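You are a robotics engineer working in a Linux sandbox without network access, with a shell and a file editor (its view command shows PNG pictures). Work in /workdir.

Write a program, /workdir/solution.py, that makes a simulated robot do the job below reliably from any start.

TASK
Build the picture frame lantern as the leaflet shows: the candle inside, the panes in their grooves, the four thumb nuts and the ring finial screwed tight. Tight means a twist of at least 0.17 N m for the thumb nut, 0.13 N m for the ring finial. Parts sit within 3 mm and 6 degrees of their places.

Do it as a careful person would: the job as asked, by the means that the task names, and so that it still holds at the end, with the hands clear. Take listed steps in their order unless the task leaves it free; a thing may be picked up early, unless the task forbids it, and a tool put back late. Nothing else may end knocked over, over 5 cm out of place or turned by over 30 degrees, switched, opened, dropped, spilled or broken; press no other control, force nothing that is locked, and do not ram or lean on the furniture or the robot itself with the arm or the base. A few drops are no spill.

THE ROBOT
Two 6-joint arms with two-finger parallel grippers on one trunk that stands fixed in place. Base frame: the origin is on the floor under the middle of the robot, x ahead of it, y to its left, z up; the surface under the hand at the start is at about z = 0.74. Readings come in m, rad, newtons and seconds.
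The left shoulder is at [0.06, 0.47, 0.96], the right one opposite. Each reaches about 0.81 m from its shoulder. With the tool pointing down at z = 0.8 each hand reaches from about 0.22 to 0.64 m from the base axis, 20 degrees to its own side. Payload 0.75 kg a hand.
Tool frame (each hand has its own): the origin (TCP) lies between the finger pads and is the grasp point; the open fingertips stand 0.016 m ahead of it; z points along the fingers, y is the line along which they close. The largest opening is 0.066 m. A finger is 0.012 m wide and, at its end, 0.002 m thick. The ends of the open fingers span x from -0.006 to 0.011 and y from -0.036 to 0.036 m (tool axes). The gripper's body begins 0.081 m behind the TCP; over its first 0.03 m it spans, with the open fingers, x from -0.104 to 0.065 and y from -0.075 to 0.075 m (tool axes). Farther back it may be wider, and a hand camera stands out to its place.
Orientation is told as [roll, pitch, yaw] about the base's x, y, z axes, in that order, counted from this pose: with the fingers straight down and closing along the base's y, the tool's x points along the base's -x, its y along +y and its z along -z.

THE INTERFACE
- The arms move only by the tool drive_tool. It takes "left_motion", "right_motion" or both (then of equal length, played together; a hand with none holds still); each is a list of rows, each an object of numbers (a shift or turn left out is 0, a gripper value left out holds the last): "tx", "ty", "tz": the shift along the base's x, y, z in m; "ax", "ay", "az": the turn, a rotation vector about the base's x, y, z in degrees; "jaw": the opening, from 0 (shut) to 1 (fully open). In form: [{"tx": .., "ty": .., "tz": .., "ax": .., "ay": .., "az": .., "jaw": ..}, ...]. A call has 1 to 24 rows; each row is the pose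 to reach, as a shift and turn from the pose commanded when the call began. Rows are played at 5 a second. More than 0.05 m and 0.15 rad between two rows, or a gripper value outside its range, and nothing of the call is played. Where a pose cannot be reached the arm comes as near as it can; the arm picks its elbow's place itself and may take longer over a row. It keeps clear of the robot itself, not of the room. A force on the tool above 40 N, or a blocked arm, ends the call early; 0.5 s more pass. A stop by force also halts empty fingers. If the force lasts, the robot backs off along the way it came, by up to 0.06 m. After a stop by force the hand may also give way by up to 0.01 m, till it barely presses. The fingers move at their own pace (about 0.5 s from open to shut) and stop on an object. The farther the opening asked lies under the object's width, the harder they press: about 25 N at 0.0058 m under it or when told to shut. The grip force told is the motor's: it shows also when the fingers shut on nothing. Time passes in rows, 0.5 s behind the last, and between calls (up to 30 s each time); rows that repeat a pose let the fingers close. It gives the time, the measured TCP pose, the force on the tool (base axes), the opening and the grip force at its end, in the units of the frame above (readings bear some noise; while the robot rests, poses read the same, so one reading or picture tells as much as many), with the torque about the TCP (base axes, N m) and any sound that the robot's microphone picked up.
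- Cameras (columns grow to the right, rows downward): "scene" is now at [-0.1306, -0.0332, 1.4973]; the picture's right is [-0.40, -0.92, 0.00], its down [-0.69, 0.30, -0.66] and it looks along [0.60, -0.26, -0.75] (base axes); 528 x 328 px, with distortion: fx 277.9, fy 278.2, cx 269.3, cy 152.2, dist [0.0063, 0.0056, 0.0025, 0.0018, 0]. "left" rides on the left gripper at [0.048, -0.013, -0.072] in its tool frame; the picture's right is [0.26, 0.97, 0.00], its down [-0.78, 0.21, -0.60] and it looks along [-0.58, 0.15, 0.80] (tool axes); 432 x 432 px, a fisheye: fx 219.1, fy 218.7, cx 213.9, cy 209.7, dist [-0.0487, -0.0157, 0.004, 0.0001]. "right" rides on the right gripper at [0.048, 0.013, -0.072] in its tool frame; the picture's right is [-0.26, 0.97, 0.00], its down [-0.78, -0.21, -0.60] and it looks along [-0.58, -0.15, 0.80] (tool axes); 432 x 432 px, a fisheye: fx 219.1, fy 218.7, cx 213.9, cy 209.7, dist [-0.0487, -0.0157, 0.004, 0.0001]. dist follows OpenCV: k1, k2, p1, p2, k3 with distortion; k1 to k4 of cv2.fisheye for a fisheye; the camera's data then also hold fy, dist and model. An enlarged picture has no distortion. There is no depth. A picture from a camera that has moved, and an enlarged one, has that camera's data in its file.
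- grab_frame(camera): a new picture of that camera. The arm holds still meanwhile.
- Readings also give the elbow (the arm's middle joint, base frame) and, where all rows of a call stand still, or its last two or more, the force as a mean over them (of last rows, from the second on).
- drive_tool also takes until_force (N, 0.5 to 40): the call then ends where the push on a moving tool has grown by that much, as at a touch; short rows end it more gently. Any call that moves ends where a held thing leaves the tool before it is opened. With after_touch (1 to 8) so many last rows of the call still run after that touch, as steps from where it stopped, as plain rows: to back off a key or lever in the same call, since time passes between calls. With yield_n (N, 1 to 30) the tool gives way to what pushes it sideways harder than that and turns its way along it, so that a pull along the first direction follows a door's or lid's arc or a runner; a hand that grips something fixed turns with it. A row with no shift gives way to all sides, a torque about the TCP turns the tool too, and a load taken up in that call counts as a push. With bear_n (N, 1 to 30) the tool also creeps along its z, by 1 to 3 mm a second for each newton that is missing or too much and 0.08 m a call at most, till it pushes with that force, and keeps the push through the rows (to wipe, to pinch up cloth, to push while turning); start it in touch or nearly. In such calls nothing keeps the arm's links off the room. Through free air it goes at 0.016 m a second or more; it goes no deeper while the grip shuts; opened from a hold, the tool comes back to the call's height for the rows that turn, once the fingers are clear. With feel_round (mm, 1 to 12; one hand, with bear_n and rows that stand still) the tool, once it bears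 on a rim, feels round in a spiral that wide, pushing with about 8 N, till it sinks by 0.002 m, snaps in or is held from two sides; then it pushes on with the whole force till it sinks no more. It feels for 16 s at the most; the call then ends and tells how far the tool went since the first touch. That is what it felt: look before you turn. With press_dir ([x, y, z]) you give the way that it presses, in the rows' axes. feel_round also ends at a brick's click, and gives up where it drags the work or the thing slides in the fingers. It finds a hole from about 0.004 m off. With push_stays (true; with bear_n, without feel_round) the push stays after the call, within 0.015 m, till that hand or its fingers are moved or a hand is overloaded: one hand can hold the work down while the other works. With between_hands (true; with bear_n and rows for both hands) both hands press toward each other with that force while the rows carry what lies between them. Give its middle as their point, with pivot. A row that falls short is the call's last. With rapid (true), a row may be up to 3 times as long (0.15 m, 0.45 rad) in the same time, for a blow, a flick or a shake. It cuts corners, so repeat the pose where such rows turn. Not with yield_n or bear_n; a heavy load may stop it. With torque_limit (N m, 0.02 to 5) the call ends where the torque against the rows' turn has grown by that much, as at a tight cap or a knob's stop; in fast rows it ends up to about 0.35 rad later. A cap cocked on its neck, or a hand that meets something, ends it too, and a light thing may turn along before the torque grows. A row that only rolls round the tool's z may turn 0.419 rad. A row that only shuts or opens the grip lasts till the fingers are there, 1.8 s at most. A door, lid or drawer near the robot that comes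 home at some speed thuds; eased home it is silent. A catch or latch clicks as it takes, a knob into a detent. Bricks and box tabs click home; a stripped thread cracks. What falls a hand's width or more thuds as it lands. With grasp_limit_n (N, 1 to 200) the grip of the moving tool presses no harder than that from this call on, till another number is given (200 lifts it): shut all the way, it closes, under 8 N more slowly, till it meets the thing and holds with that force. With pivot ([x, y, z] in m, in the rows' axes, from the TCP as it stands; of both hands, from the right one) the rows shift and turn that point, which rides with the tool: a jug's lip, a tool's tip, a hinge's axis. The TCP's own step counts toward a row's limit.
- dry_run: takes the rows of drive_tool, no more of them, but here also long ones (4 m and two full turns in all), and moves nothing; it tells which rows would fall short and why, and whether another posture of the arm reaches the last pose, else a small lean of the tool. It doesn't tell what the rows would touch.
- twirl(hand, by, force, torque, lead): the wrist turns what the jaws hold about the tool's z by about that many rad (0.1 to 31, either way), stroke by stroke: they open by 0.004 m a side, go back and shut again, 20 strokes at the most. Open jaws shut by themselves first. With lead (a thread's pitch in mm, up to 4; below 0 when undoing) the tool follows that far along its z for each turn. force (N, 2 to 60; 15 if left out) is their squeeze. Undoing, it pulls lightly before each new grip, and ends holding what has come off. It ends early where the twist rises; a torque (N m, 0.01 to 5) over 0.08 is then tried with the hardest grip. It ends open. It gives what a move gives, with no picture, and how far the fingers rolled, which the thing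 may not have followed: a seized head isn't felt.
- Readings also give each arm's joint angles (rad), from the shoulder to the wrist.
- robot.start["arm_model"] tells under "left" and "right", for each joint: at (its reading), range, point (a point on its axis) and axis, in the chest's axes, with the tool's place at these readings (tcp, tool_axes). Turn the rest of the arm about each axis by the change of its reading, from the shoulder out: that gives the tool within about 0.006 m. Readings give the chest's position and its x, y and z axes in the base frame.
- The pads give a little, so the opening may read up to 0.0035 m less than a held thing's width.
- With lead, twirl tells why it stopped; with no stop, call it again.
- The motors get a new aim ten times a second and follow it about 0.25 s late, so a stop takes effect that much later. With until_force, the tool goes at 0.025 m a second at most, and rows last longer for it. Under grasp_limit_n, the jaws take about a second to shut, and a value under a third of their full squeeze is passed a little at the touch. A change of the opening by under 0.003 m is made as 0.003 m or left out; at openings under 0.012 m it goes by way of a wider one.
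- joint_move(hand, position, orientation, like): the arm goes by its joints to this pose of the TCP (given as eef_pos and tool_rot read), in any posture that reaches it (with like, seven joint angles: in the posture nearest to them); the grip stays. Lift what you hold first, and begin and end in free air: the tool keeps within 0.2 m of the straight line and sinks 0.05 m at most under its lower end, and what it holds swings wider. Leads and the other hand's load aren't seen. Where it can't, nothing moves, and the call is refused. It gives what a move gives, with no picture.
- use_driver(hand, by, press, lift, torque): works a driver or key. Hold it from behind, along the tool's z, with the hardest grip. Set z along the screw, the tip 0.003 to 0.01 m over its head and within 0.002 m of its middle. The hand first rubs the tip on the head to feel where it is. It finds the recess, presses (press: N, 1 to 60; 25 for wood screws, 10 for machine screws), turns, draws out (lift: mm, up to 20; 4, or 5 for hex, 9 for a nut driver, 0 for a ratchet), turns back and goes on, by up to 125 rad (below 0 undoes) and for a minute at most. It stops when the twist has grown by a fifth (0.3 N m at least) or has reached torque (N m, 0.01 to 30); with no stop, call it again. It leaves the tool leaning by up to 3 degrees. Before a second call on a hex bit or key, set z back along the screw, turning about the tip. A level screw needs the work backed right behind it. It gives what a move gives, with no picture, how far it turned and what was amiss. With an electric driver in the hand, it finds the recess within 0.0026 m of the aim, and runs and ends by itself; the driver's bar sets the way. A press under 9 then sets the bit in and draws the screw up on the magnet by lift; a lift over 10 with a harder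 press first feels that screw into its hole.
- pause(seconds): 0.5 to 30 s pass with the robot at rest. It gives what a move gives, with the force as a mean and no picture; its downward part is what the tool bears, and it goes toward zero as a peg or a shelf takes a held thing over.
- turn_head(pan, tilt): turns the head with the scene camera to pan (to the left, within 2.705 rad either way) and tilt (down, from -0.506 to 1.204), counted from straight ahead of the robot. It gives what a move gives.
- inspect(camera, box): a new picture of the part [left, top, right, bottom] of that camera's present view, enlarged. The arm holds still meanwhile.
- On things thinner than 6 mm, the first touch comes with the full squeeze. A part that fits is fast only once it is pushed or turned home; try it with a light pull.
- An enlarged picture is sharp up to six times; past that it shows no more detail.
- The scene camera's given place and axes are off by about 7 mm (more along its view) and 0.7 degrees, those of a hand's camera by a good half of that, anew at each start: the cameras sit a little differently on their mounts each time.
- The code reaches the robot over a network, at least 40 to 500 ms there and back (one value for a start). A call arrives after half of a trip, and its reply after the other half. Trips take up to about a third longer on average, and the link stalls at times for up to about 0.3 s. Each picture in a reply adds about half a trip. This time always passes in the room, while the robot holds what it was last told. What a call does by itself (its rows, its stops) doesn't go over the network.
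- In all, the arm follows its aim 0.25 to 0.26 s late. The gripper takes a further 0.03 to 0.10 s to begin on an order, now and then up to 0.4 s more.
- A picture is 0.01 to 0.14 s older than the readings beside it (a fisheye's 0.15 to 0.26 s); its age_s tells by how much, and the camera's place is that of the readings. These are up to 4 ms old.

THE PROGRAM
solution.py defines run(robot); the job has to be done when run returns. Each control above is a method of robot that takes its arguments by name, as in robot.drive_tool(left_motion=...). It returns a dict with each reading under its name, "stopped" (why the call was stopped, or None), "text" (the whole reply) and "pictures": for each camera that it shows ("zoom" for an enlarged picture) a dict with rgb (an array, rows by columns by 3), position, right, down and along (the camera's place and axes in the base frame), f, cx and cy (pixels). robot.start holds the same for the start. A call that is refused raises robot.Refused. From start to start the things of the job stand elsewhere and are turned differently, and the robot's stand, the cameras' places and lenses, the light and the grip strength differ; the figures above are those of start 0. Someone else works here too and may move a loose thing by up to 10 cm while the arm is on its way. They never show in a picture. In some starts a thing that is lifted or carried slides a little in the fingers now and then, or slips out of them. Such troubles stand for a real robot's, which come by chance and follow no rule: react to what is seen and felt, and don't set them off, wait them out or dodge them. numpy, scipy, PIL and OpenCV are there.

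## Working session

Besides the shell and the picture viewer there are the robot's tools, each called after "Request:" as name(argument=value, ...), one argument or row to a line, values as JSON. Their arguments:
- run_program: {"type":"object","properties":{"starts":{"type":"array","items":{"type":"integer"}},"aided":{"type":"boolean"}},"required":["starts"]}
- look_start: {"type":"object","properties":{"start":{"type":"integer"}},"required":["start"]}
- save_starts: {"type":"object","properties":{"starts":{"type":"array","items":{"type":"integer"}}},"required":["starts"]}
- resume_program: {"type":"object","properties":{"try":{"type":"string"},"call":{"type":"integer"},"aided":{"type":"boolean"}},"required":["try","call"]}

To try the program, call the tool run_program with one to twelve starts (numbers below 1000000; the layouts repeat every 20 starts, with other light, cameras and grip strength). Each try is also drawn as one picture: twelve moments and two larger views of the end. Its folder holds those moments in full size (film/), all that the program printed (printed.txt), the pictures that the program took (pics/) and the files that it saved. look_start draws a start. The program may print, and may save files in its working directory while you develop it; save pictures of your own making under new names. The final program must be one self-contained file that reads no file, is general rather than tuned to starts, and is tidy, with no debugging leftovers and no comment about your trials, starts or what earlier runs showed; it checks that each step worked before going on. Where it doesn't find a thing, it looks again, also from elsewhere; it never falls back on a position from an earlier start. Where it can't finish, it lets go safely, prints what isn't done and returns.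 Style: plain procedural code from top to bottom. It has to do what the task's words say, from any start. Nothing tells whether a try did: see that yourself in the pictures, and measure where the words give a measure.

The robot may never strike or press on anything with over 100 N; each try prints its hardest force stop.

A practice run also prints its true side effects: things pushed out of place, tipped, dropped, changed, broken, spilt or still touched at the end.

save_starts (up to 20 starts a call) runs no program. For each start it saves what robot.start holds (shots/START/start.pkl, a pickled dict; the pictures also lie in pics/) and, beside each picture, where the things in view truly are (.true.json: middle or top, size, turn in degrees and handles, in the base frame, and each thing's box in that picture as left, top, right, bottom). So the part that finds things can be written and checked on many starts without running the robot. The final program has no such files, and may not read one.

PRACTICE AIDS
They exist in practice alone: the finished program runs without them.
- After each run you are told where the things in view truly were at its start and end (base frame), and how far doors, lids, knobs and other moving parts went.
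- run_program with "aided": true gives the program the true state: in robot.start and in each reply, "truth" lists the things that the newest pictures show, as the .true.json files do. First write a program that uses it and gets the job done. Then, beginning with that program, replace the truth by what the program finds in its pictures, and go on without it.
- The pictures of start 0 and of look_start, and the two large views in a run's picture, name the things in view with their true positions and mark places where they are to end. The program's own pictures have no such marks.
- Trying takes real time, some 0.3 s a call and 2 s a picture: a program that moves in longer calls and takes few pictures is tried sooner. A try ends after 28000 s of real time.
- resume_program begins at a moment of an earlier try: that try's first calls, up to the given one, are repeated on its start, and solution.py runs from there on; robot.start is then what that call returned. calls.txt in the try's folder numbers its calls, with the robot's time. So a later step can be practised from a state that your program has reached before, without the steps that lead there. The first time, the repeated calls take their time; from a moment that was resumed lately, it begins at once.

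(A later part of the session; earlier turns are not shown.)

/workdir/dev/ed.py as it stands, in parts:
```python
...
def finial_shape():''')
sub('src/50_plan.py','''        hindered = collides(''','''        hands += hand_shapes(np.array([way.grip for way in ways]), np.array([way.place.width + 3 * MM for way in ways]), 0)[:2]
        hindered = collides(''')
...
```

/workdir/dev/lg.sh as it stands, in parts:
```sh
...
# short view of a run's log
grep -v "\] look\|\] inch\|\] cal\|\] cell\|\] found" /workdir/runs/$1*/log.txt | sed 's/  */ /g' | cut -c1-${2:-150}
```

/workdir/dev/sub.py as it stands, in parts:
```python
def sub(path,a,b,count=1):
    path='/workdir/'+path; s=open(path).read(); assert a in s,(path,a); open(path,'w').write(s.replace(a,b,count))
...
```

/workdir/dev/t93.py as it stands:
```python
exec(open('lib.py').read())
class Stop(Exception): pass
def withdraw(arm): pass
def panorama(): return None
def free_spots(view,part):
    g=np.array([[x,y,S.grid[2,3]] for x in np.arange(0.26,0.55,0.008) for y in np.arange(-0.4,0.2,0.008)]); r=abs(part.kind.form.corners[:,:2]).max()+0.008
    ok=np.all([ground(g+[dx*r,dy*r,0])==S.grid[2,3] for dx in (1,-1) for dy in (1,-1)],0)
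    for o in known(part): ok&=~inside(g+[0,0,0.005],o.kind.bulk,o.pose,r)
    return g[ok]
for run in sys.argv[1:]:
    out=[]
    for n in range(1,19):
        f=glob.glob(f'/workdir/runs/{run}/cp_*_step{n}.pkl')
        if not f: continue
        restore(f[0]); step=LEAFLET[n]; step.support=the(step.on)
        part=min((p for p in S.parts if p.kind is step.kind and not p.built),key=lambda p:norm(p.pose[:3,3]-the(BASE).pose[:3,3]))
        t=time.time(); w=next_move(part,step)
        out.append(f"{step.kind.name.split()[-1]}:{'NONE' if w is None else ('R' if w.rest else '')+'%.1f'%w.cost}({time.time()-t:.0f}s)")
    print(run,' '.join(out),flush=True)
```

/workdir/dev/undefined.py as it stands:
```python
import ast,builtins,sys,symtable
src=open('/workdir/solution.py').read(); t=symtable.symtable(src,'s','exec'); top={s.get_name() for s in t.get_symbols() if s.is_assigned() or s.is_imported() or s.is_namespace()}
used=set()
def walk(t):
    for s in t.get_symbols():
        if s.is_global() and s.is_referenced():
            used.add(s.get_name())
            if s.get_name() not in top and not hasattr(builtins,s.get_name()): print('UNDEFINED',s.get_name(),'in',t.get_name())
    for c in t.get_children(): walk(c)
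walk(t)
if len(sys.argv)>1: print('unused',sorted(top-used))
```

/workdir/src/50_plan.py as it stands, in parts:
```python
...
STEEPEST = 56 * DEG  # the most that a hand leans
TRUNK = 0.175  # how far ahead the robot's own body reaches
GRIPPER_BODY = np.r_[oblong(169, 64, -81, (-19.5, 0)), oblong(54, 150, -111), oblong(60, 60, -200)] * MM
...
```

View /tmp/film0.png

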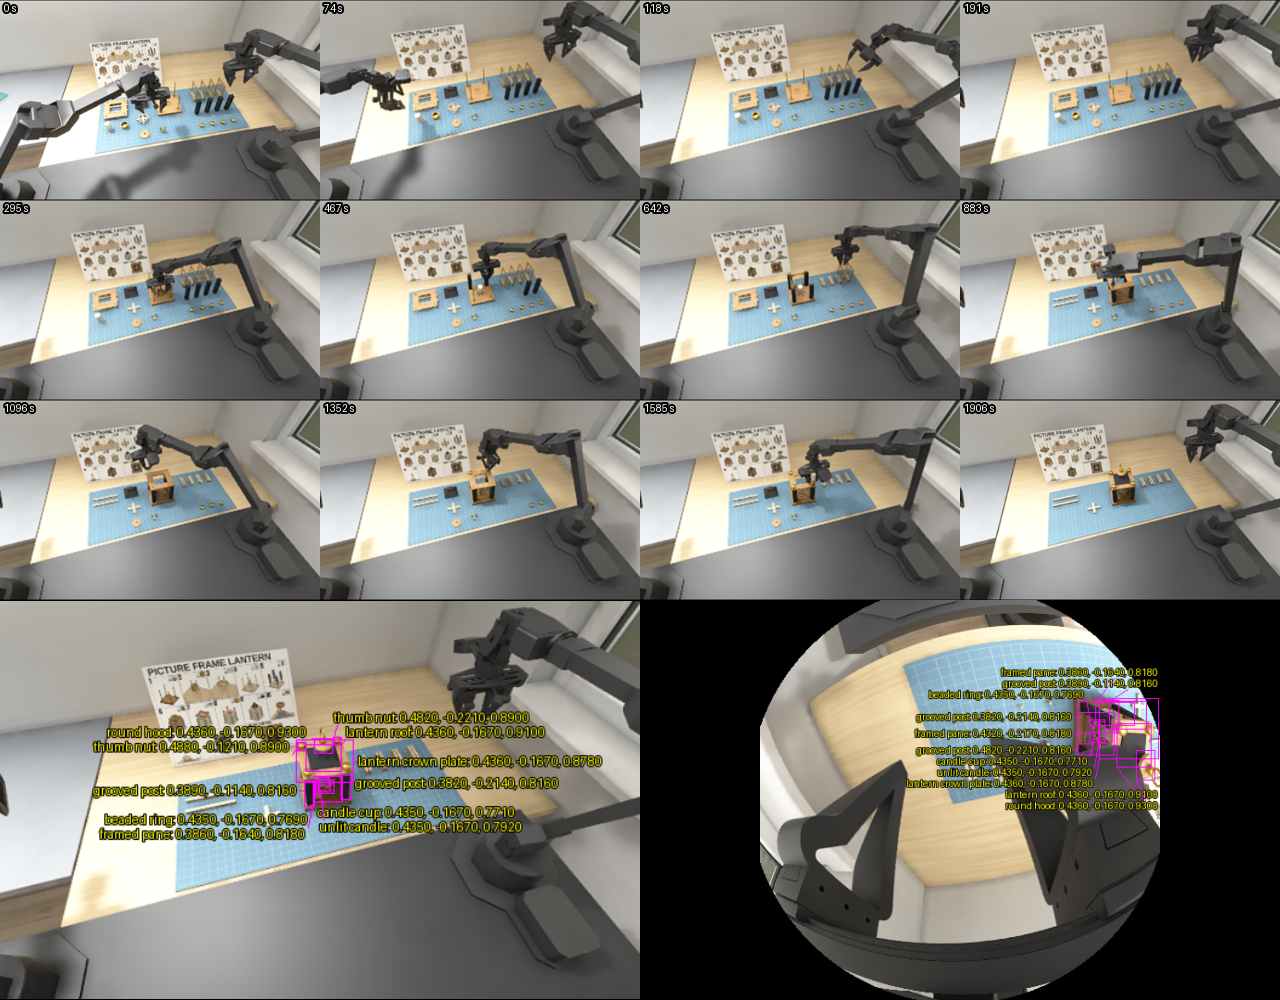

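```bash
cd /workdir; for s in 93 94; do echo == $s; grep -v "\] look\|settle" runs/052_start$s/log.txt | sed 's/  */ /g; s/np.float64//g' | cut -c1-200 | awk '/RELAY crown|PLAN crown/{f=1} /PLAN thumb/{f=0} f' | grep -v "\] check\|carry\|closed" | head -60; done
```

```text
== 93
[481 728s] RELAY crown plate left 4.13 [ 0. 49. 6.5] [0.31 0.12 0.75] yaw 0.43 0.45 lean 0.05 0.0 tilt 0.05 0.0 open 46.0
[486 737s] fit crown plate [0.22 0.7 ] [ -0.46 -0.69 0.53 -1.11 -17.37 -2.35]
[486 737s] fit crown plate [0.92 0.85] [ 0.01 0.05 -0.15 -1.81 0.48 -0.35]
[490 742s] fit crown plate [0.91] [ 0.11 -0.36 0.01 -1.68 -0.42 0.98]
[490 742s] grip [-0.22 0.06 -0.44 3.15 2.31 -4.05]
[491 744s] REPLY drive_tool ["left joints allow a turn about the tool's z of: [3.665, -2.269]", 'stopped in row 5 (left hand): the held thing left the tool; the commanded pose is now the measured one'
[491 744s] TROUBLE the crown plate is not in the hand
[518 782s] HUNT crown plate [411.18 144.18 783.84] 0.8 0.89 0.97 [454.6 146.45 765.65] [-0.18 -0. 0.98]
[532 810s] CONFIRM crown plate [((493.34507044875744), (0.9831893008192379)), ((358.59321159341874), (-0.9831396730143618))] [0.84 0.75 0.69 0.85 0.68] [454.11 146.61 15.58] [-0.18 -0. 0.98]
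[532 810s] PLAN crown plate right 14.31 [-22. 49. 6.5] [ 0.44 -0.16 0.88] yaw 97.5 0.14 lean 31.38 30.0 tilt 10.52 0.0 open 46.0
[537 821s] fit crown plate [0.87 0.86] [-0.48 -0.22 0.26 -3.11 2.4 0.76]
[548 840s] in hand crown plate [0.72 0.84] 153 [ -1.53 -0.01 -0.3 -7.69 -11.29 0.53]
[550 840s] seat [0.62 0.67] [-0.48 0.01 -0.01 0.02 -0.15 0.55]
[554 849s] dip [ 0.13 0.84 -5.31 0.37 -0.19 -2.66] [ 0.5 -1. 1. ]
[555 851s] lower -3.0 [ 1.35 1.02 3.56 1.3 -6.78 5.65] [-4.2 -0.4 9.6]
[556 856s] wiggle 4.0 [ 0.5 -0.1 2.9]
[557 858s] lower -3.0 [ 1.87 1.8 2.77 6.92 -13.79 3.87] [-1.7 0.4 9.5]
[560 858s] in hand crown plate [0.66 0.63] 121 [ -0.6 -0.48 1.64 -25.37 -4.89 -10.71]
[560 858s] PLACED crown plate [ 0.93 1.36 4.45 -18.65 -18.27 -6.52]
[564 861s] in hand crown plate [0.74 0.69] 146 [ 0.03 0.03 0.16 -2.79 -0.84 0.18]
[566 861s] seat [0.58 0.65] [-0.17 0.62 0. 0. -0.08 -6.74]
[569 868s] dip [-0.58 0.02 -5.99 2.06 0.12 3.39] [-0.1 0.6 1.4]
[570 870s] lower -3.0 [ 0.88 0.88 1.43 4.15 -7.29 8.27] [-1.9 -1.3 7.5]
[573 870s] in hand crown plate [0.67 0.75] 115 [ -0.06 -0.07 0.71 -2.73 -24.86 -3.06]
[573 870s] PLACED crown plate [ 0.7 0.78 2.31 1.5 -32.06 5.01]
[577 874s] fit crown plate [0.65 0.6 ] [ 0.4 0.64 2.31 2.6 -26.88 5.05]
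[579 874s] seat [0.63 0.69] [ 0.37 0.02 0. -0. -0.07 -1.02]
[579 874s] fit crown plate [0.64 0.63] [ 0.09 0.65 2.28 2.21 -27.26 6.05]
[579 874s] SEATED crown plate 0.64 [ 0.45 0.67 2.28 2.22 -27.32 5.03]
[579 874s] TROUBLE the crown plate is not seated
[597 889s] pushed 0.31 [0.13 0.39 0. 3.84 8.16 3.03]
[606 917s] HUNT crown plate [ 443.35 -157.28 783.84] 0.73 0.35 0.61 [ 443.26 -156.41 884.02] [-0.04 0. 1. ]
[617 942s] CONFIRM crown plate [((323.3613447004488), (0.9991582570620119)), ((279.5245435969044), (-0.9991708186123267))] [0.79 0.8 0.62 0.69] [ 443.29 -156.43 134.18] [-0.04 0. 1. ]
[617 942s] PLAN crown plate right 0.24 [ 0. 49. 6.5] [ 0.44 -0.16 0.88] yaw 0.16 -0.1 lean 2.35 0.0 tilt 2.35 0.0 open 46.0
[621 948s] fit crown plate [0.75 0.75] [ -0.27 0.02 -0.1 -0.77 -36.85 0.28]
[626 954s] fit crown plate [0.69] [ -0.2 -0.56 -0.03 5.16 -20.5 -4.14]
[626 954s] grip [ -0.73 -0.01 -1.13 -5.53 -21.76 1.91]
[630 956s] in hand crown plate [0.72 0.77] 265 [ 0.14 0.24 -0.34 1.75 -15.24 5.9 ]
[632 956s] seat [0.74 0.63] [-0.94 0.01 -0.01 -0.04 -0.05 8.06]
[635 964s] dip [ 0.69 0.33 -5.78 0.21 0.59 5.61] [1.3 1.2 0.7]
[636 966s] lower -3.0 [ 0.91 0.78 1.03 0.64 -5.21 5.97] [1.6 0.3 6.6]
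[639 966s] in hand crown plate [0.72 0.78] 216 [ -0.01 -0.17 1.77 -29.27 5.74 -0.24]
[639 966s] PLACED crown plate [ 0.94 0.4 2.68 -28.86 1.04 5.5 ]
[643 970s] fit crown plate [0.73 0.74] [ 0.84 0.3 2.38 -37.25 -0.15 5.07]
[645 970s] seat [0.63 0.62] [ 0.32 -0.06 -0. 0.03 -0.01 0.17]
[645 970s] fit crown plate [0.73 0.74] [ 0.54 0.37 2.38 -37.25 -0.22 4.95]
[645 970s] SEATED crown plate 0.74 [ 0.86 0.3 2.37 -37.22 -0.22 5.12]
[645 970s] TROUBLE the crown plate is not seated
[663 985s] pushed 0.33 [ 0.26 0.31 -0. 2.4 -2.41 2.04]
[672 1015s] HUNT crown plate [ 442.89 -156.94 783.84] 0.72 0.34 0.6 [ 443.43 -156.57 883.95] [-0. 0.04 1. ]
[683 1041s] CONFIRM crown plate [((314.71619814821895), (0.9992531397812124)), ((284.59549919165045), (-0.9992529381484029))] [0.79 0.85 0.65 0.68] [ 443.6 -156.4 134.18] [-0. 0.04 1. ]
[683 1041s] PLAN crown plate right 0.23 [ 0. 49. 6.5] [ 0.44 -0.16 0.88] yaw 0.66 0.49 lean 2.21 0.0 tilt 2.21 0.0 open 46.0
[687 1046s] fit crown plate [0.81 0.7 ] [ -0.41 0.09 0.01 -35.52 0.19 1.69]
[692 1053s] fit crown plate [0.74] [ 0.19 -0.1 -0.02 -24.18 -7.37 -3.11]
[692 1053s] grip [-0.1 -0.42 -1.34 21.26 -8.7 -2.93]
[696 1055s] in hand crown plate [0.8 0.68] 288 [ -0.13 0.17 -0.98 -21.31 36.74 1.7 ]
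[698 1055s] seat [0.54 0.64] [-0.6 -0.08 -0.01 0.01 -0.06 2.12]
[701 1063s] dip [ 0.12 -0.55 -7.6 -1.55 0.01 -2.83] [ 1. -0.2 0.4]
[702 1065s] lower -3.0 [ 0.59 0.82 -0.52 0.79 -2.9 -0.13] [ 1.1 -1.5 8.9]
[705 1065s] in hand crown plate [0.78 0.72] 240 [-0.15 0.07 0.47 2.32 3.51 3. ]
== 94
[477 703s] RELAY crown plate left 3.6 [ 0. 49. 6.5] [0.32 0.11 0.74] yaw -0.36 -0.3 lean 0.06 0.0 tilt 0.06 0.0 open 46.0
[482 712s] fit crown plate [0.24 0.68] [ -0.92 0.3 0.98 -4.6 -17.16 -7.22]
[482 712s] fit crown plate [0.89 0.84] [ 0.11 0.04 -0.18 -2.71 -0.28 0.01]
[488 720s] fit crown plate [0.9] [-0.02 0.75 0.05 -4.53 -3.18 -0.35]
[488 720s] grip [-0.52 0.03 -1.45 7.98 -3.79 1.08]
[492 724s] in hand crown plate [0.78 0.7 ] 257 [-0.24 0.15 0.05 -3.32 -3.99 -1.81]
[497 738s] PLAN crown plate right 3.53 [ 0. 49. 6.5] [ 0.44 -0.17 0.87] yaw -0.21 -0.39 lean 5.0 5.03 tilt 0.0 0.04 open 46.0
[502 747s] fit crown plate [0.87 0.87] [-0.02 -0.22 -0.13 -1.5 0.44 -0.3 ]
[508 755s] fit crown plate [0.83] [-0.03 -0.55 0.09 1.16 -1. 1.61]
[508 755s] grip [ 0.6 0.04 -0.66 -1.3 0.46 1.75]
[509 758s] REPLY drive_tool ["right joints allow a turn about the tool's z of: [1.92, -4.014]", 'heard: thud', 'stopped in row 12 (right hand): the held thing left the tool; the commanded pose is now 
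[509 758s] TROUBLE the crown plate is not in the hand
[538 801s] HUNT crown plate [379.34 -23.82 774.91] 0.81 0.81 0.99 [378.2 22.79 752.95] [0.01 0.12 0.99]
[552 830s] CONFIRM crown plate [((541.5220646853593), (0.9922306206990017)), ((395.71275632474726), (-0.9922403881115823))] [0.81 0.8 0.83 0.85 0.72] [378.37 23.42 12.15] [0.01 0.12 0.99]
[552 830s] PLAN crown plate right 1.38 [ 0. 49. 6.5] [ 0.44 -0.17 0.87] yaw -2.18 -0.33 lean 8.63 5.0 tilt 7.15 0.0 open 46.0
[557 839s] fit crown plate [0.9 0.87] [-0.2 -0.24 -0.23 1.47 -2.48 0.1 ]
[566 853s] in hand crown plate [0.77 0.72] 291 [-0.06 -0.04 -0.85 -4.55 -0.41 -0.06]
[568 853s] seat [0.65 0.62] [-0.02 0.11 -0. -0.04 -0.03 1.25]
[571 861s] dip [-0.79 0.94 -5.77 0.03 -1.74 1.8 ] [0.5 0.2 0.5]
[572 863s] lower -3.0 [-0.56 0.47 0.5 0.38 -4.18 1.38] [-0.9 -1. 9.2]
[575 863s] in hand crown plate [0.78 0.73] 256 [ 0.09 0.12 -0.13 0.45 4.2 0.11]
[575 863s] PLACED crown plate [-0.4 0.48 0.17 0.3 -0.12 1.57]
[579 866s] fit crown plate [0.79 0.7 ] [-0.35 0.5 0.1 0.72 -0.19 2.2 ]
[579 866s] SEATED crown plate 0.74 [-0.35 0.5 0.1 0.72 -0.19 2.2 ]
```

```bash
cd /workdir; n=$(grep -n "stopped on its way" runs/052_start94/log.txt | cut -d: -f1); sed -n "$((n-12)),$((n+2))p" runs/052_start94/log.txt | sed 's/  */ /g; s/np.float64//g' | cut -c1-420; grep -A12 "stopped on its way" runs/052_start94/log.txt | tail -0; awk "NR>$n" runs/052_start94/log.txt | grep "HUNT\|CONFIRM\|PLAN\|RELAY" | sed 's/  */ /g; s/np.float64//g' | cut -c1-200 | head
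```

```text
[954 1467s] fit ring finial [0.69 0.66] [ 0.06 0.33 0.02 -0.32 -2.76 -5.23]
[955 1472s] settle 0 [-0.04 2.75 1.9 7.96 -0.52 -0.96] [-1.29 -0.62 -4.45 2.76 -0.1 -2.5 ]
[956 1474s] settle 1 [-1.25 -0.26 0.33 -4.6 -1.01 1.54] [ 0.75 -0.91 -4.05 1.22 2.19 -0.67]
[957 1476s] settle 2 [ 0.02 -0.67 -0.04 -2.9 -2.57 -0.09] [ 1.24 -1.18 -3. -0.93 2.46 1.16]
[958 1477s] closed ring finial 16.7 33.3
[959 1477s] look [-0.07 0.13 0.01 0.04 0.72 0.24] 3348 0.04
[960 1477s] fit ring finial [0.68] [-0.15 -0.15 -0.02 1.12 -2.48 2.21]
[960 1477s] grip [ 0.12 0.08 -0.16 2.16 -2.29 -2.75]
[960 1477s] carry ring finial [60.36 60.04 59.84 59.78 59.86 60.07 60.39]
[963 1485s] look [ 0.31 -0.27 1.25 0.16 0.22 -0.06] 4190 0.03
[965 1485s] in hand ring finial [0.79 0. ] 51 [-0.05 -0.01 0.01 0.06 1.56 0.07]
[966 1488s] REPLY drive_tool ["right hand out of reach, approached as far as the arm can: row 7 (row 7: the arm would meet the robot's body; short by 0.003 m and 0.0 rad)", "right joints allow a turn about the tool's z of: [4.712, 0.0]"]
[966 1488s] TROUBLE the right arm was stopped on its way
[979 1492s] carry ring finial [28.36 28.2 28.04 28. 28.12 28.29]
[982 1500s] look [ 0.29 -0.35 -0.22 -0.44 0.59 -0.42] 2966 0.04
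[1009 1540s] HUNT ring finial [ 280.29 -166.41 774.91] 0.67 0.78 0.82 [ 282.66 -161.09 744.4 ] [ 0.01 -0. 1. ]
[1023 1567s] CONFIRM ring finial [((134.86396548829126), (0.999990093902896)), ((-71.6792202931138), (-0.9998893128146362))] [0.37 0.64 0.69 0.53 0.73] [ 282.9 -161.06 22.17] [-0. 0. 1.]
[1023 1567s] PLAN ring finial right 0.5 [0. 0. 7.5] [ 0.44 -0.18 0.93] yaw -89.98 -5.01 lean 0.0 0.07 tilt 0.0 0.07 open 34.0
```

```bash
cd /workdir/dev; python3 - <<'EOF'
from sub import *
sub('src/50_plan.py','TRUNK = 0.175  # how far ahead the robot\'s own body reaches','TRUNK = 0.188  # how far ahead of the robot\'s middle the hands stay, clear of its body')
EOF
(python3 t93.py 052_start93 052_start94 & python3 t93.py 052_start96 052_start100; wait); cd ..; python3 dev/final.py; python3 dev/undefined.py u; grep -n "note(\|shot(\|checkpoint\|_sag(\|keep_views\|open(\|pickle\|print(" solution.py; awk 'length>120' solution.py | wc -l; grep -n -i "start \|trial\|earlier\|run " solution.py | grep "#\|\"\"\"" 
```

```text
052_start93 ring:1.1(1s) candle:R0.0(7s) post:2.6(0s) post:0.0(0s) post:0.0(0s) post:0.0(0s) pane:1.5(0s) pane:0.8(0s) pane:0.1(0s) pane:0.5(0s) plate:R5.9(1s) nut:1.8(0s) nut:0.0(0s) nut:0.0(0s) nut:0.0(0s) roof:7.8(0s) hood:0.0(1s) finial:0.5(1s)
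052_start96 ring:1.1(1s) candle:R0.3(6s) post:2.3(0s) post:0.0(0s) post:0.0(0s) post:0.1(0s) pane:1.5(0s) pane:0.5(0s) pane:0.1(0s) pane:0.6(0s) plate:R2.3(1s) nut:1.4(0s) nut:0.0(0s) nut:0.0(0s) nut:0.0(0s) roof:8.2(0s) hood:0.0(1s) finial:R7.5(2s)
052_start100 ring:1.1(0s) candle:R0.6(5s) post:2.3(0s) post:0.0(0s) post:0.0(0s) post:0.1(0s) pane:1.5(0s) pane:0.5(0s) pane:0.1(0s) pane:0.5(0s) plate:R4.7(1s) nut:1.5(0s) nut:0.0(0s) nut:0.0(0s) nut:0.0(0s) roof:7.9(0s) hood:0.0(0s) finial:0.5(0s)
052_start94 ring:1.2(0s) candle:R1.0(7s) post:2.4(0s) post:0.0(0s) post:0.0(0s) post:0.0(0s) pane:1.5(0s) pane:0.6(0s) pane:0.1(0s) pane:0.5(0s) plate:R3.5(1s) nut:1.6(0s) nut:0.0(0s) nut:0.0(0s) nut:0.0(0s) roof:8.6(0s) hood:0.0(0s) finial:R4.9(1s)
2375 lines
unused ['run']
787:def learn_sag(arm, ways):
798:    learn_sag(arm, np.sign(path[-1] - before) * (abs(path[-1] - before) > 0.004))
1599:        learn_sag(arm, swoop(arm, goal, DROP if attempt else height))
2360:                    print("Trying again:", trouble)
2364:        print("The lantern is built.")
2367:                print(f"A {step.kind.name} may not be tight: the fingers slipped at {twist_reached(step):.2f} N m.")
2369:        print(f"Stopped, as {trouble}. Not done:", ", ".join(step.kind.name for step in LEAFLET[done:]))
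2374:            print(f"The {arm.name} hand is not clear:", trouble)
0
520:    """Improves many trial steps at once; gives the best step and how well each sample matches."""
1886:    """Brings the held part into its place, or onto the start of its thread; gives that place as last measured."""
```

```bash
cd /workdir; cat src/40_looks.py
```

```text
# ---------------------------------------------------------------- the scene camera

TABLE = 0.74
MAT_COLOUR = np.array([0.79, 1.0, 1.12])


def box_around(view, points, least=0):
    """The part of a picture that holds the points, at least so many pixels wide."""
    pixels, size = project(view, points), np.array(view.rgb.shape[1::-1])
    half = np.maximum((np.ptp(pixels, axis=0) / size).max() * size, least * size / size[0]) / 2
    half = np.minimum(half, size / 2 - 2)
    middle = np.clip((pixels.min(0) + pixels.max(0)) / 2, half + 1, size - half - 1)
    return [int(value) for value in np.r_[middle - half, middle + half]]


def table_colours(view, height, spacing):
    """Points all over the table and their colours, which are black outside the picture."""
    x, y = np.meshgrid(np.arange(0.1, 0.9, spacing), np.arange(-0.9, 0.9, spacing))
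    points = np.stack([x, y, np.full(x.shape, height)], -1)
    pixels = project(view, points)
    return points, pick_pixels(cv2.GaussianBlur(view.rgb, (0, 0), 1.0), pixels) * in_picture(view, pixels)[..., None]


def balance_colours(camera):
    """Takes a whole picture and learns the camera's colour cast from the mat, the bluest part of the table."""
    view = make_view(command("grab_frame", camera=camera)["pictures"][camera])
    rgb = table_colours(view, TABLE, 4 * MM)[1]
    rgb = np.r_[rgb[rgb[..., 1] > 70], [MAT_COLOUR]]
    blueness = rgb[:, 2] / (rgb[:, 0] + 1)
    mat = np.median(rgb[blueness >= np.percentile(blueness, 88)], 0)
    S.balance[camera] = np.float32(np.clip(MAT_COLOUR * mat[1] / mat, 0.8, 1.25))
    note("balance", camera, S.balance[camera])
    return amended(view, rgb=view.rgb * S.balance[camera])


def enlarge(camera, box):
    view = make_view(command("inspect", camera=camera, box=box)["pictures"]["zoom"])
    return amended(view, rgb=view.rgb * S.balance[camera])


def mat_corners(view, height, spacing):
    """The corners of the largest blue patch on the table, or None."""
    points, rgb = table_colours(view, height, spacing)
    patches = ndimage.binary_opening(ndimage.binary_closing(is_blue(rgb), iterations=2), iterations=2)
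    patches = ndimage.label(patches)[0]
    sizes = np.bincount(patches.ravel())[1:]
    if sizes.max(initial=0) * spacing ** 2 < 0.03:
        return None
    corners = cv2.boxPoints(cv2.minAreaRect(points[patches == sizes.argmax() + 1][:, :2].astype(np.float32)))
    return np.c_[corners, np.full(4, height)]


def panorama():
    """One sharp scene picture of the mat and what stands on it, put together from enlarged ones."""
    size, zoom = np.array(S.scene.rgb.shape[1::-1]), 1100 / S.scene.focal[0]
    rim = S.mat + 0.02 * unit(S.mat - S.mat.mean(0))
    spots = np.linspace(np.linspace(rim[0], rim[1], 30), np.linspace(rim[3], rim[2], 30), 30).reshape(-1, 3)
    pixels = np.clip(project(S.scene, np.r_[spots, spots + 0.15 * Z]), 4, size - 5)
    low, high, middle = pixels.min(0), pixels.max(0), pixels.mean(0)
    view = amended(S.scene, focal=S.scene.focal * zoom, centre=(S.scene.centre - low) * zoom)
    view.rgb = np.zeros((*((high - low) * zoom).astype(int)[::-1], 3), np.float32)
    half = size / zoom / 2
    cells = ((pixels - low) / (high - low + 1e-6) * np.ceil((high - low) / half / 2)).astype(int) @ [1, 100]
    groups = [pixels[cells == cell] for cell in np.unique(cells)]
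    for group in sorted(groups, key=lambda group: norm(group.mean(0) - middle)):
        at = np.clip(middle, group.max(0) - half, group.min(0) + half)
        tile = enlarge("scene", [int(value) for value in np.r_[at - half - 3, at + half + 4]])
        scale = view.focal / tile.focal
        warp = np.c_[np.diag(scale), view.centre - scale * tile.centre]
        rgb, cover = (cv2.warpAffine(image, warp, view.rgb.shape[1::-1], flags=cv2.INTER_CUBIC)
                      for image in (tile.rgb, np.pad(np.ones(np.array(tile.rgb.shape[:2]) - 4), 2)))
        both, fresh = (cover > 0.5) & (view.rgb[..., 2] > 0), (cover > 0.5) & (view.rgb[..., 2] == 0)
        gain = np.median(view.rgb[both] / rgb[both].clip(1), 0) if both.any() else 1
        view.rgb[fresh] = (gain * rgb[fresh]).clip(1)
    return view


def find_mat():
    """Turns the head to the mat and sets up the world frame on its grid; gives a picture of it."""
    for pan in (0.0, -0.6, 0.6):
        command("turn_head", pan=pan, tilt=0.95)
        S.scene = balance_colours("scene")
        S.mat = mat_corners(S.scene, TABLE, 4 * MM)
        if S.mat is None:
            continue
        way = S.mat.mean(0) + 0.05 * Z - S.scene.pose[:3, 3]
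        command("turn_head", pan=float(np.arctan2(way[1], way[0])), tilt=float(np.arctan2(-way[2], norm(way[:2]))))
        S.scene = balance_colours("scene")
        view = panorama()
        if any(level_on_grid(view, blur) for blur in (1.5, 2.0, 1.2)):
            return view
    raise Trouble("the mat is not in sight")


def level_on_grid(view, blur):
    sight, planes = grid_points(view, blur)
    lines = np.cross(planes @ view.pose[:3, :3].T, Z)
    S.grid = shift(z=TABLE) @ spin(np.angle(np.exp(4j * np.arctan2(lines[:, 1], lines[:, 0])).sum()) / 4)
    seen = fit_grid(sight, planes, view.focal[0], view.told, True)
    if seen is None:
        return False
    note("level", blur, len(sight), len(seen.miss) / len(sight), gap(seen.pose, view.told) * 1000)
    centre = S.mat.mean(0)
    told = view.told @ inverse(seen.pose)
    level = shift(*apply(told, centre)) @ spin(heading(told)) @ shift(*-centre)
    S.grid, S.scene.pose = level @ S.grid, level @ seen.pose
    view.pose = S.scene.pose
    corners = mat_corners(view, S.grid[2, 3], 2 * MM)
    S.mat = S.mat if corners is None else corners
    return corners is not None


# ---------------------------------------------------------------- finding parts

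def silhouette(view, form, pose):
    mask = np.zeros(view.rgb.shape[:2], np.uint8)
    for hull in form.hulls:
        cv2.fillConvexPoly(mask, cv2.convexHull(project(view, apply(pose, hull)).round().astype(np.int32)), 1)
    return mask > 0


def colour_masks(view):
    """Where dark, brass and pale parts may be."""
    rgb = view.plain
    blue = is_blue(rgb)
    mat = np.median(rgb[blue], 0)
    dark = rgb.max(-1) < 0.5 * mat[2]
    brass = rgb[..., 2] / mat[2] < 0.6 * rgb[..., 1] / mat[1]
    return {"dark": dark & ~brass, "brass": brass, "pale": ~blue & ~ndimage.binary_erosion(dark, iterations=3)}


def edge_maps(view):
    """For eight directions, how surely an edge runs across it close to each pixel."""
    gx, gy = edge_slopes(view)
    angles = np.arange(8) * np.pi / 8
    sizes = [norm(gx * np.float32(np.cos(angle)) + gy * np.float32(np.sin(angle))) for angle in angles]
    contrast = (np.array(sizes) - np.roll(sizes, 4, 0)).clip(0) / (view.plain.mean(-1) + 40)
    return ndimage.gaussian_filter(contrast ** 2 / (contrast ** 2 + 0.04 ** 2), (0, 0.7, 0.7))


def nearest_pixels(view, points):
    pixels = project(view, points).round().astype(int)
    return pixels[..., 1].clip(0, view.rgb.shape[0] - 1), pixels[..., 0].clip(0, view.rgb.shape[1] - 1)


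def edge_spots(view, points, tangents):
    """Where edge samples lie in the edge maps."""
    along = project(view, points + MM * tangents) - project(view, points)
    direction = np.round(np.arctan2(along[..., 0], -along[..., 1]) * 8 / np.pi).astype(int) % 8
    return direction, *nearest_pixels(view, points)


def edge_score(view, maps, form, pose, shifts):
    """How well a shape's edges meet the picture's, for each of some small shifts."""
    seen, points, _ = visible_edges(view, form, pose, [])
    if len(points) < 12:
        return np.zeros(len(shifts))
    seen, points = seen[::len(points) // 100 + 1], points[::len(points) // 100 + 1]
    direction = edge_spots(view, points, form.edges[seen, 3:6] @ pose[:3, :3].T)[0]
    return maps[(direction, *nearest_pixels(view, points + shifts[:, None]))].mean(1)


def candidates(view, maps, coloured, part_kind, rest, spots):
    """Likely poses of a part that lies as in rest, as pairs of score and pose."""
    form, found = part_kind.racked, []
    period = part_kind.period if tilt(rest) < 0.1 else 2 * np.pi
    inner = np.random.default_rng(0).permutation(form.inner)[:32]
    allowed, fill = ndimage.binary_dilation(coloured, iterations=2), ndimage.gaussian_filter(coloured * 1.0, 0.8)
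    for yaw in np.arange(0, period + 1e-6, 3.5 * MM / form.radius):
        pose, places, misses = spin(yaw) @ rest, spots, np.zeros(len(spots), int)
        for number, point in enumerate(apply(pose, inner[:14])):
            misses = misses + ~allowed[nearest_pixels(view, places + point)]
            places, misses = places[misses <= number // 5], misses[misses <= number // 5]
        cells = np.floor(places[:, 0] / 0.1) * 100 + np.floor(places[:, 1] / 0.1)
        for cell in np.unique(cells):
            group = places[cells == cell]
            scores = edge_score(view, maps, form, shift(*group.mean(0)) @ pose, group - group.mean(0))
            scores *= fill[nearest_pixels(view, group[:, None] + apply(pose, inner))].mean(1)
            scores *= silhouette(view, form, shift(*group.mean(0)) @ pose).sum() ** 0.5
            for apart in (4 * MM, 15 * MM, 0):
                best = group[scores.argmax()]
                found.append((scores.max(), shift(*best) @ pose))
                scores = scores * (norm(group - best) > apart)
    return found


def search(view, part_kind, rests, parts):
    """Looks for parts of a kind all over the mat, apart from some known parts; gives the best fit or None."""
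    if not hasattr(view, "maps"):
        view.maps, view.masks = edge_maps(view), colour_masks(view)
    taken = np.zeros(view.rgb.shape[:2], bool)
    for part in parts:
        taken |= silhouette(view, part.kind.form, part.pose)
    coloured = view.masks[part_kind.colour] | taken
    maps = view.maps * ~ndimage.binary_dilation(taken, iterations=1)
    low, high = S.mat.min(0), S.mat.max(0)
    x, y = np.meshgrid(np.arange(low[0], high[0], 2 * MM), np.arange(low[1], high[1], 2 * MM))
    spots = np.c_[x.ravel(), y.ravel(), np.full(x.size, S.grid[2, 3])]
    found = [pair for rest in rests for pair in candidates(view, maps, coloured, part_kind, rest, spots)]
    guesses = []
    for _, pose in sorted(found, key=lambda pair: -pair[0]):
        if len(guesses) < 7 and all(norm(gap(pose, other)[:3]) > 4 * MM for other in guesses):
            guesses.append(pose)
    others = [(part.kind.form, part.pose, 1.5 * MM) for part in parts]
    fits = [fit_shape([(view, others)], part_kind.racked, pose, spread(2.5, 0.3, 0.6, 3)) for pose in guesses]
    for fit in fits:
        own = silhouette(view, part_kind.racked, fit.pose)
        fit.share *= np.sqrt((coloured & own & ~taken).sum() / max((own & ~taken).sum(), 0.7 * own.sum(), 1))
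        fit.area = own.sum()
    return max((fit for fit in fits if fit.share > 0.3), key=lambda fit: fit.share * fit.area ** 0.5, default=None)


def new_part(part_kind, pose, **state):
    part = SimpleNamespace(kind=part_kind, pose=pose, built=part_kind is BASE, lost=False, heights=[pose[2, 3]])
    S.parts.append(amended(part, **state))


def known(*apart):
    """The parts whose places are known, apart from some."""
    return [part for part in S.parts if not part.lost and all(part is not other for other in apart)]


def find_rack(view, part):
    """Looks for the rack that a part comes on."""
    rack, others = part.kind.rack, [(other.kind.form, other.pose, 0.5 * MM) for other in known()]
    floor = shift(z=S.grid[2, 3] - part.pose[2, 3]) @ upright(part.pose)
    if rack is PEG:
        return new_part(PEG, floor)
    yaws = np.arange(0, rack.period - 1e-6, 15 * DEG if rack is CROSS else part.kind.period)
    fit = max((fit_shape([(view, others)], rack.form, floor @ spin(yaw), spread(3, 0.2, 0.2, 4)) for yaw in yaws),
              key=lambda fit: fit.share)
    note("rack", rack.name, fit.share, gap(fit.pose, floor) * 1000)
    if fit.share > 0.3:
        new_part(rack, upright(fit.pose))


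def survey(view):
    """Finds the parts of the kit and their racks. A part that is not found counts as lost."""
    S.parts = []
    for part_kind in KINDS:
        heights = np.unique([0, part_kind.raised])
        for _ in range(part_kind.count):
            fit = search(view, part_kind, [shift(z=part_kind.raised)], known())
            if fit is None:
                new_part(part_kind, shift(*S.mat.mean(0)), lost=True)
            else:
                note("found", part_kind.name, fit.share, fit.pose[:3, 3] * 1000, heading(fit.pose) / DEG)
                square = wrap(heading(fit.pose), part_kind.period or 2 * np.pi) - heading(fit.pose)
                new_part(part_kind, fit.pose @ spin(square), heights=S.grid[2, 3] + heights)
    for part in known():
        if part.kind.rack is not None:
            find_rack(view, part)


# ---------------------------------------------------------------- the hand cameras

GRID_BOX = [110, 25, 320, 235]


def hand_shapes(tool, opening, margin):
    fingers = [moved(pose, (pose[..., :3, 1].T * opening / 2).T) for pose in (tool, tool @ spin(np.pi))]
    return [(FINGER, pose, margin) for pose in fingers] + [(PALM, tool, margin)]


def in_the_way(parts, own=None):
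    """What may hide some parts from the scene camera, or from the camera of the arm own."""
    others = [(other.kind.form, other.pose, 0.5 * MM) for other in known(*parts)]
    for arm in S.arms:
        shapes = hand_shapes(tool_pose(arm), arm.opening, 1.0 * MM if arm is own else 3 * MM)
        others += shapes[:2] if arm is own else shapes
    return others


def hand_view(arm, box):
    view = enlarge(arm.name, box)
    view.pose = tool_pose(arm) @ camera_mount(arm)
    return view


def close_up(arm, points):
    """An enlarged picture of the points, from the arm's camera or, with no arm, from the scene camera."""
    if arm is None:
        view = enlarge("scene", box_around(S.scene, points, 88))
        view.pose = S.scene.pose
        return view
    arm.lens.pose = tool_pose(arm) @ camera_mount(arm)
    ahead = unit(points - arm.lens.pose[:3, 3]) @ arm.lens.pose[:3, 2] > 0.62
    return hand_view(arm, box_around(arm.lens, points[ahead], 72) if ahead.any() else GRID_BOX)


def read_grid(view, rough=False):
    """The camera pose that the grid gives, or None. The jagged lines of a very sharp picture need more blur."""
    for blur in (1.3, 1.9):
        lines = (*grid_points(view, blur), view.focal[0], view.pose)
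        seen = fit_grid(*lines, rough) or fit_grid(*lines, True)
        if seen is not None:
            return seen
        note("nogrid", blur, len(lines[0]))
    return None


def look(arm):
    """Corrects the joint readings by a picture of the grid; gives the picture."""
    view = hand_view(arm, GRID_BOX)
    seen = read_grid(view)
    if seen is not None:
        camera, slope, _ = camera_slopes(arm, arm.joints)
        weighted = slope.T @ seen.certainty
        total = weighted @ slope + np.eye(6) / (3 * ENCODER_NOISE) ** 2
        correction = np.linalg.solve(total, weighted @ gap(seen.pose, camera))
        note("look", correction * 1000, len(seen.miss), seen.miss.std() * 1000)
        if abs(correction).max() < 0.02:
            arm.correction = correction
            view.pose = tool_pose(arm) @ camera_mount(arm)
            view.seen = seen
    return view


def learn_from(arm, seen):
    arm.sightings.append((arm.joints.copy(), seen))
    calibrate(arm)
    arm.correction = np.zeros(6)
    for axis in (0, 1):
        lines, misses = seen.line[seen.axis == axis], seen.miss[seen.axis == axis]
        S.misprint[axis] += 0.4 * np.bincount(lines, misses, 200) / (np.bincount(lines, minlength=200) + 60)


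def grid_cell(view):
    """The grid repeats: this gives the shift of the camera, by whole cells, at which the parts fit its picture."""
    cells = np.array([[x, y, 0] for x in range(-2, 3) for y in range(-2, 3)]) @ S.grid[:3, :3].T * GRID
    near = np.array([[x, y, 0] for x in (-1, 0, 1) for y in (-1, 0, 1)]) * 0.7 * MM
    maps, votes = edge_maps(view), np.zeros(len(cells))
    for part in known():
        scores = edge_score(view, maps, part.kind.form, part.pose, (near - cells[:, None]).reshape(-1, 3))
        votes += scores.reshape(len(cells), -1).max(1) ** 2
    second, first = np.sort(votes)[-2:]
    note("cell", cells[votes.argmax()], first, second)
    return cells[votes.argmax()] if first > 1.3 * second else None


def park(arm):
    """Takes the hand to its own side, out of the scene camera's view of the mat."""
    move(arm, [reach(arm, shift(0.32, arm.pivots[0][1], 1.05) @ FINGERS_DOWN)])


def calibrate_arm(arm):
    """Looks at the mat from many poses."""
    middle, side = S.mat.mean(0), np.sign(arm.pivots[0][1])
    across = np.clip(side * np.array([0.08, 0.2, 0.32]), S.mat[:, 1].min() + 0.1, S.mat[:, 1].max() - 0.1)
    stops = [(1, 0, 0, 0), (0, 60, -20, -20), (2, 130, 25, -10), (1, 90, 0, 25), (0, 20, -10, -30), (2, -40, -25, 15),
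             (1, -120, 25, -15), (0, -80, -25, -5), (2, -10, 5, -30), (1, 30, 20, 10), (0, -30, -15, -15)]
    for place, yaw, roll, pitch in stops:
        lean = frame(turn(np.array([-side * roll, pitch, 0]) * DEG) @ turn(yaw * DEG * Z))
        joints = reach(arm, shift(middle[0], across[place], middle[2]) @ lean @ shift(z=0.25) @ FINGERS_DOWN)
        if joints is None:
            continue
        move(arm, [joints])
        if not arm.sightings:
            balance_colours(arm.name)
        view = hand_view(arm, GRID_BOX)
        seen = read_grid(view, True)
        if seen is None:
            continue
        view.pose = seen.pose
        cell = grid_cell(view)
        if cell is not None:
            seen.pose = shift(*cell) @ seen.pose
            note("cal", gap(seen.pose, camera_slopes(arm, arm.joints)[0]) * 1000, len(seen.miss))
            learn_from(arm, seen)
    note("calibration", arm.name, arm.calibration * 1000)
    if len(arm.sightings) < 5:
        raise Trouble(f"the {arm.name} camera does not make out the mat")
```

```bash
cd /workdir; cp solution.py dev/final_0140.py; rm -rf src_0140; cp -r src src_0140; md5sum solution.py
```

```text
7d144b38465a31bb6b9e18c166ab27a6  solution.py
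```

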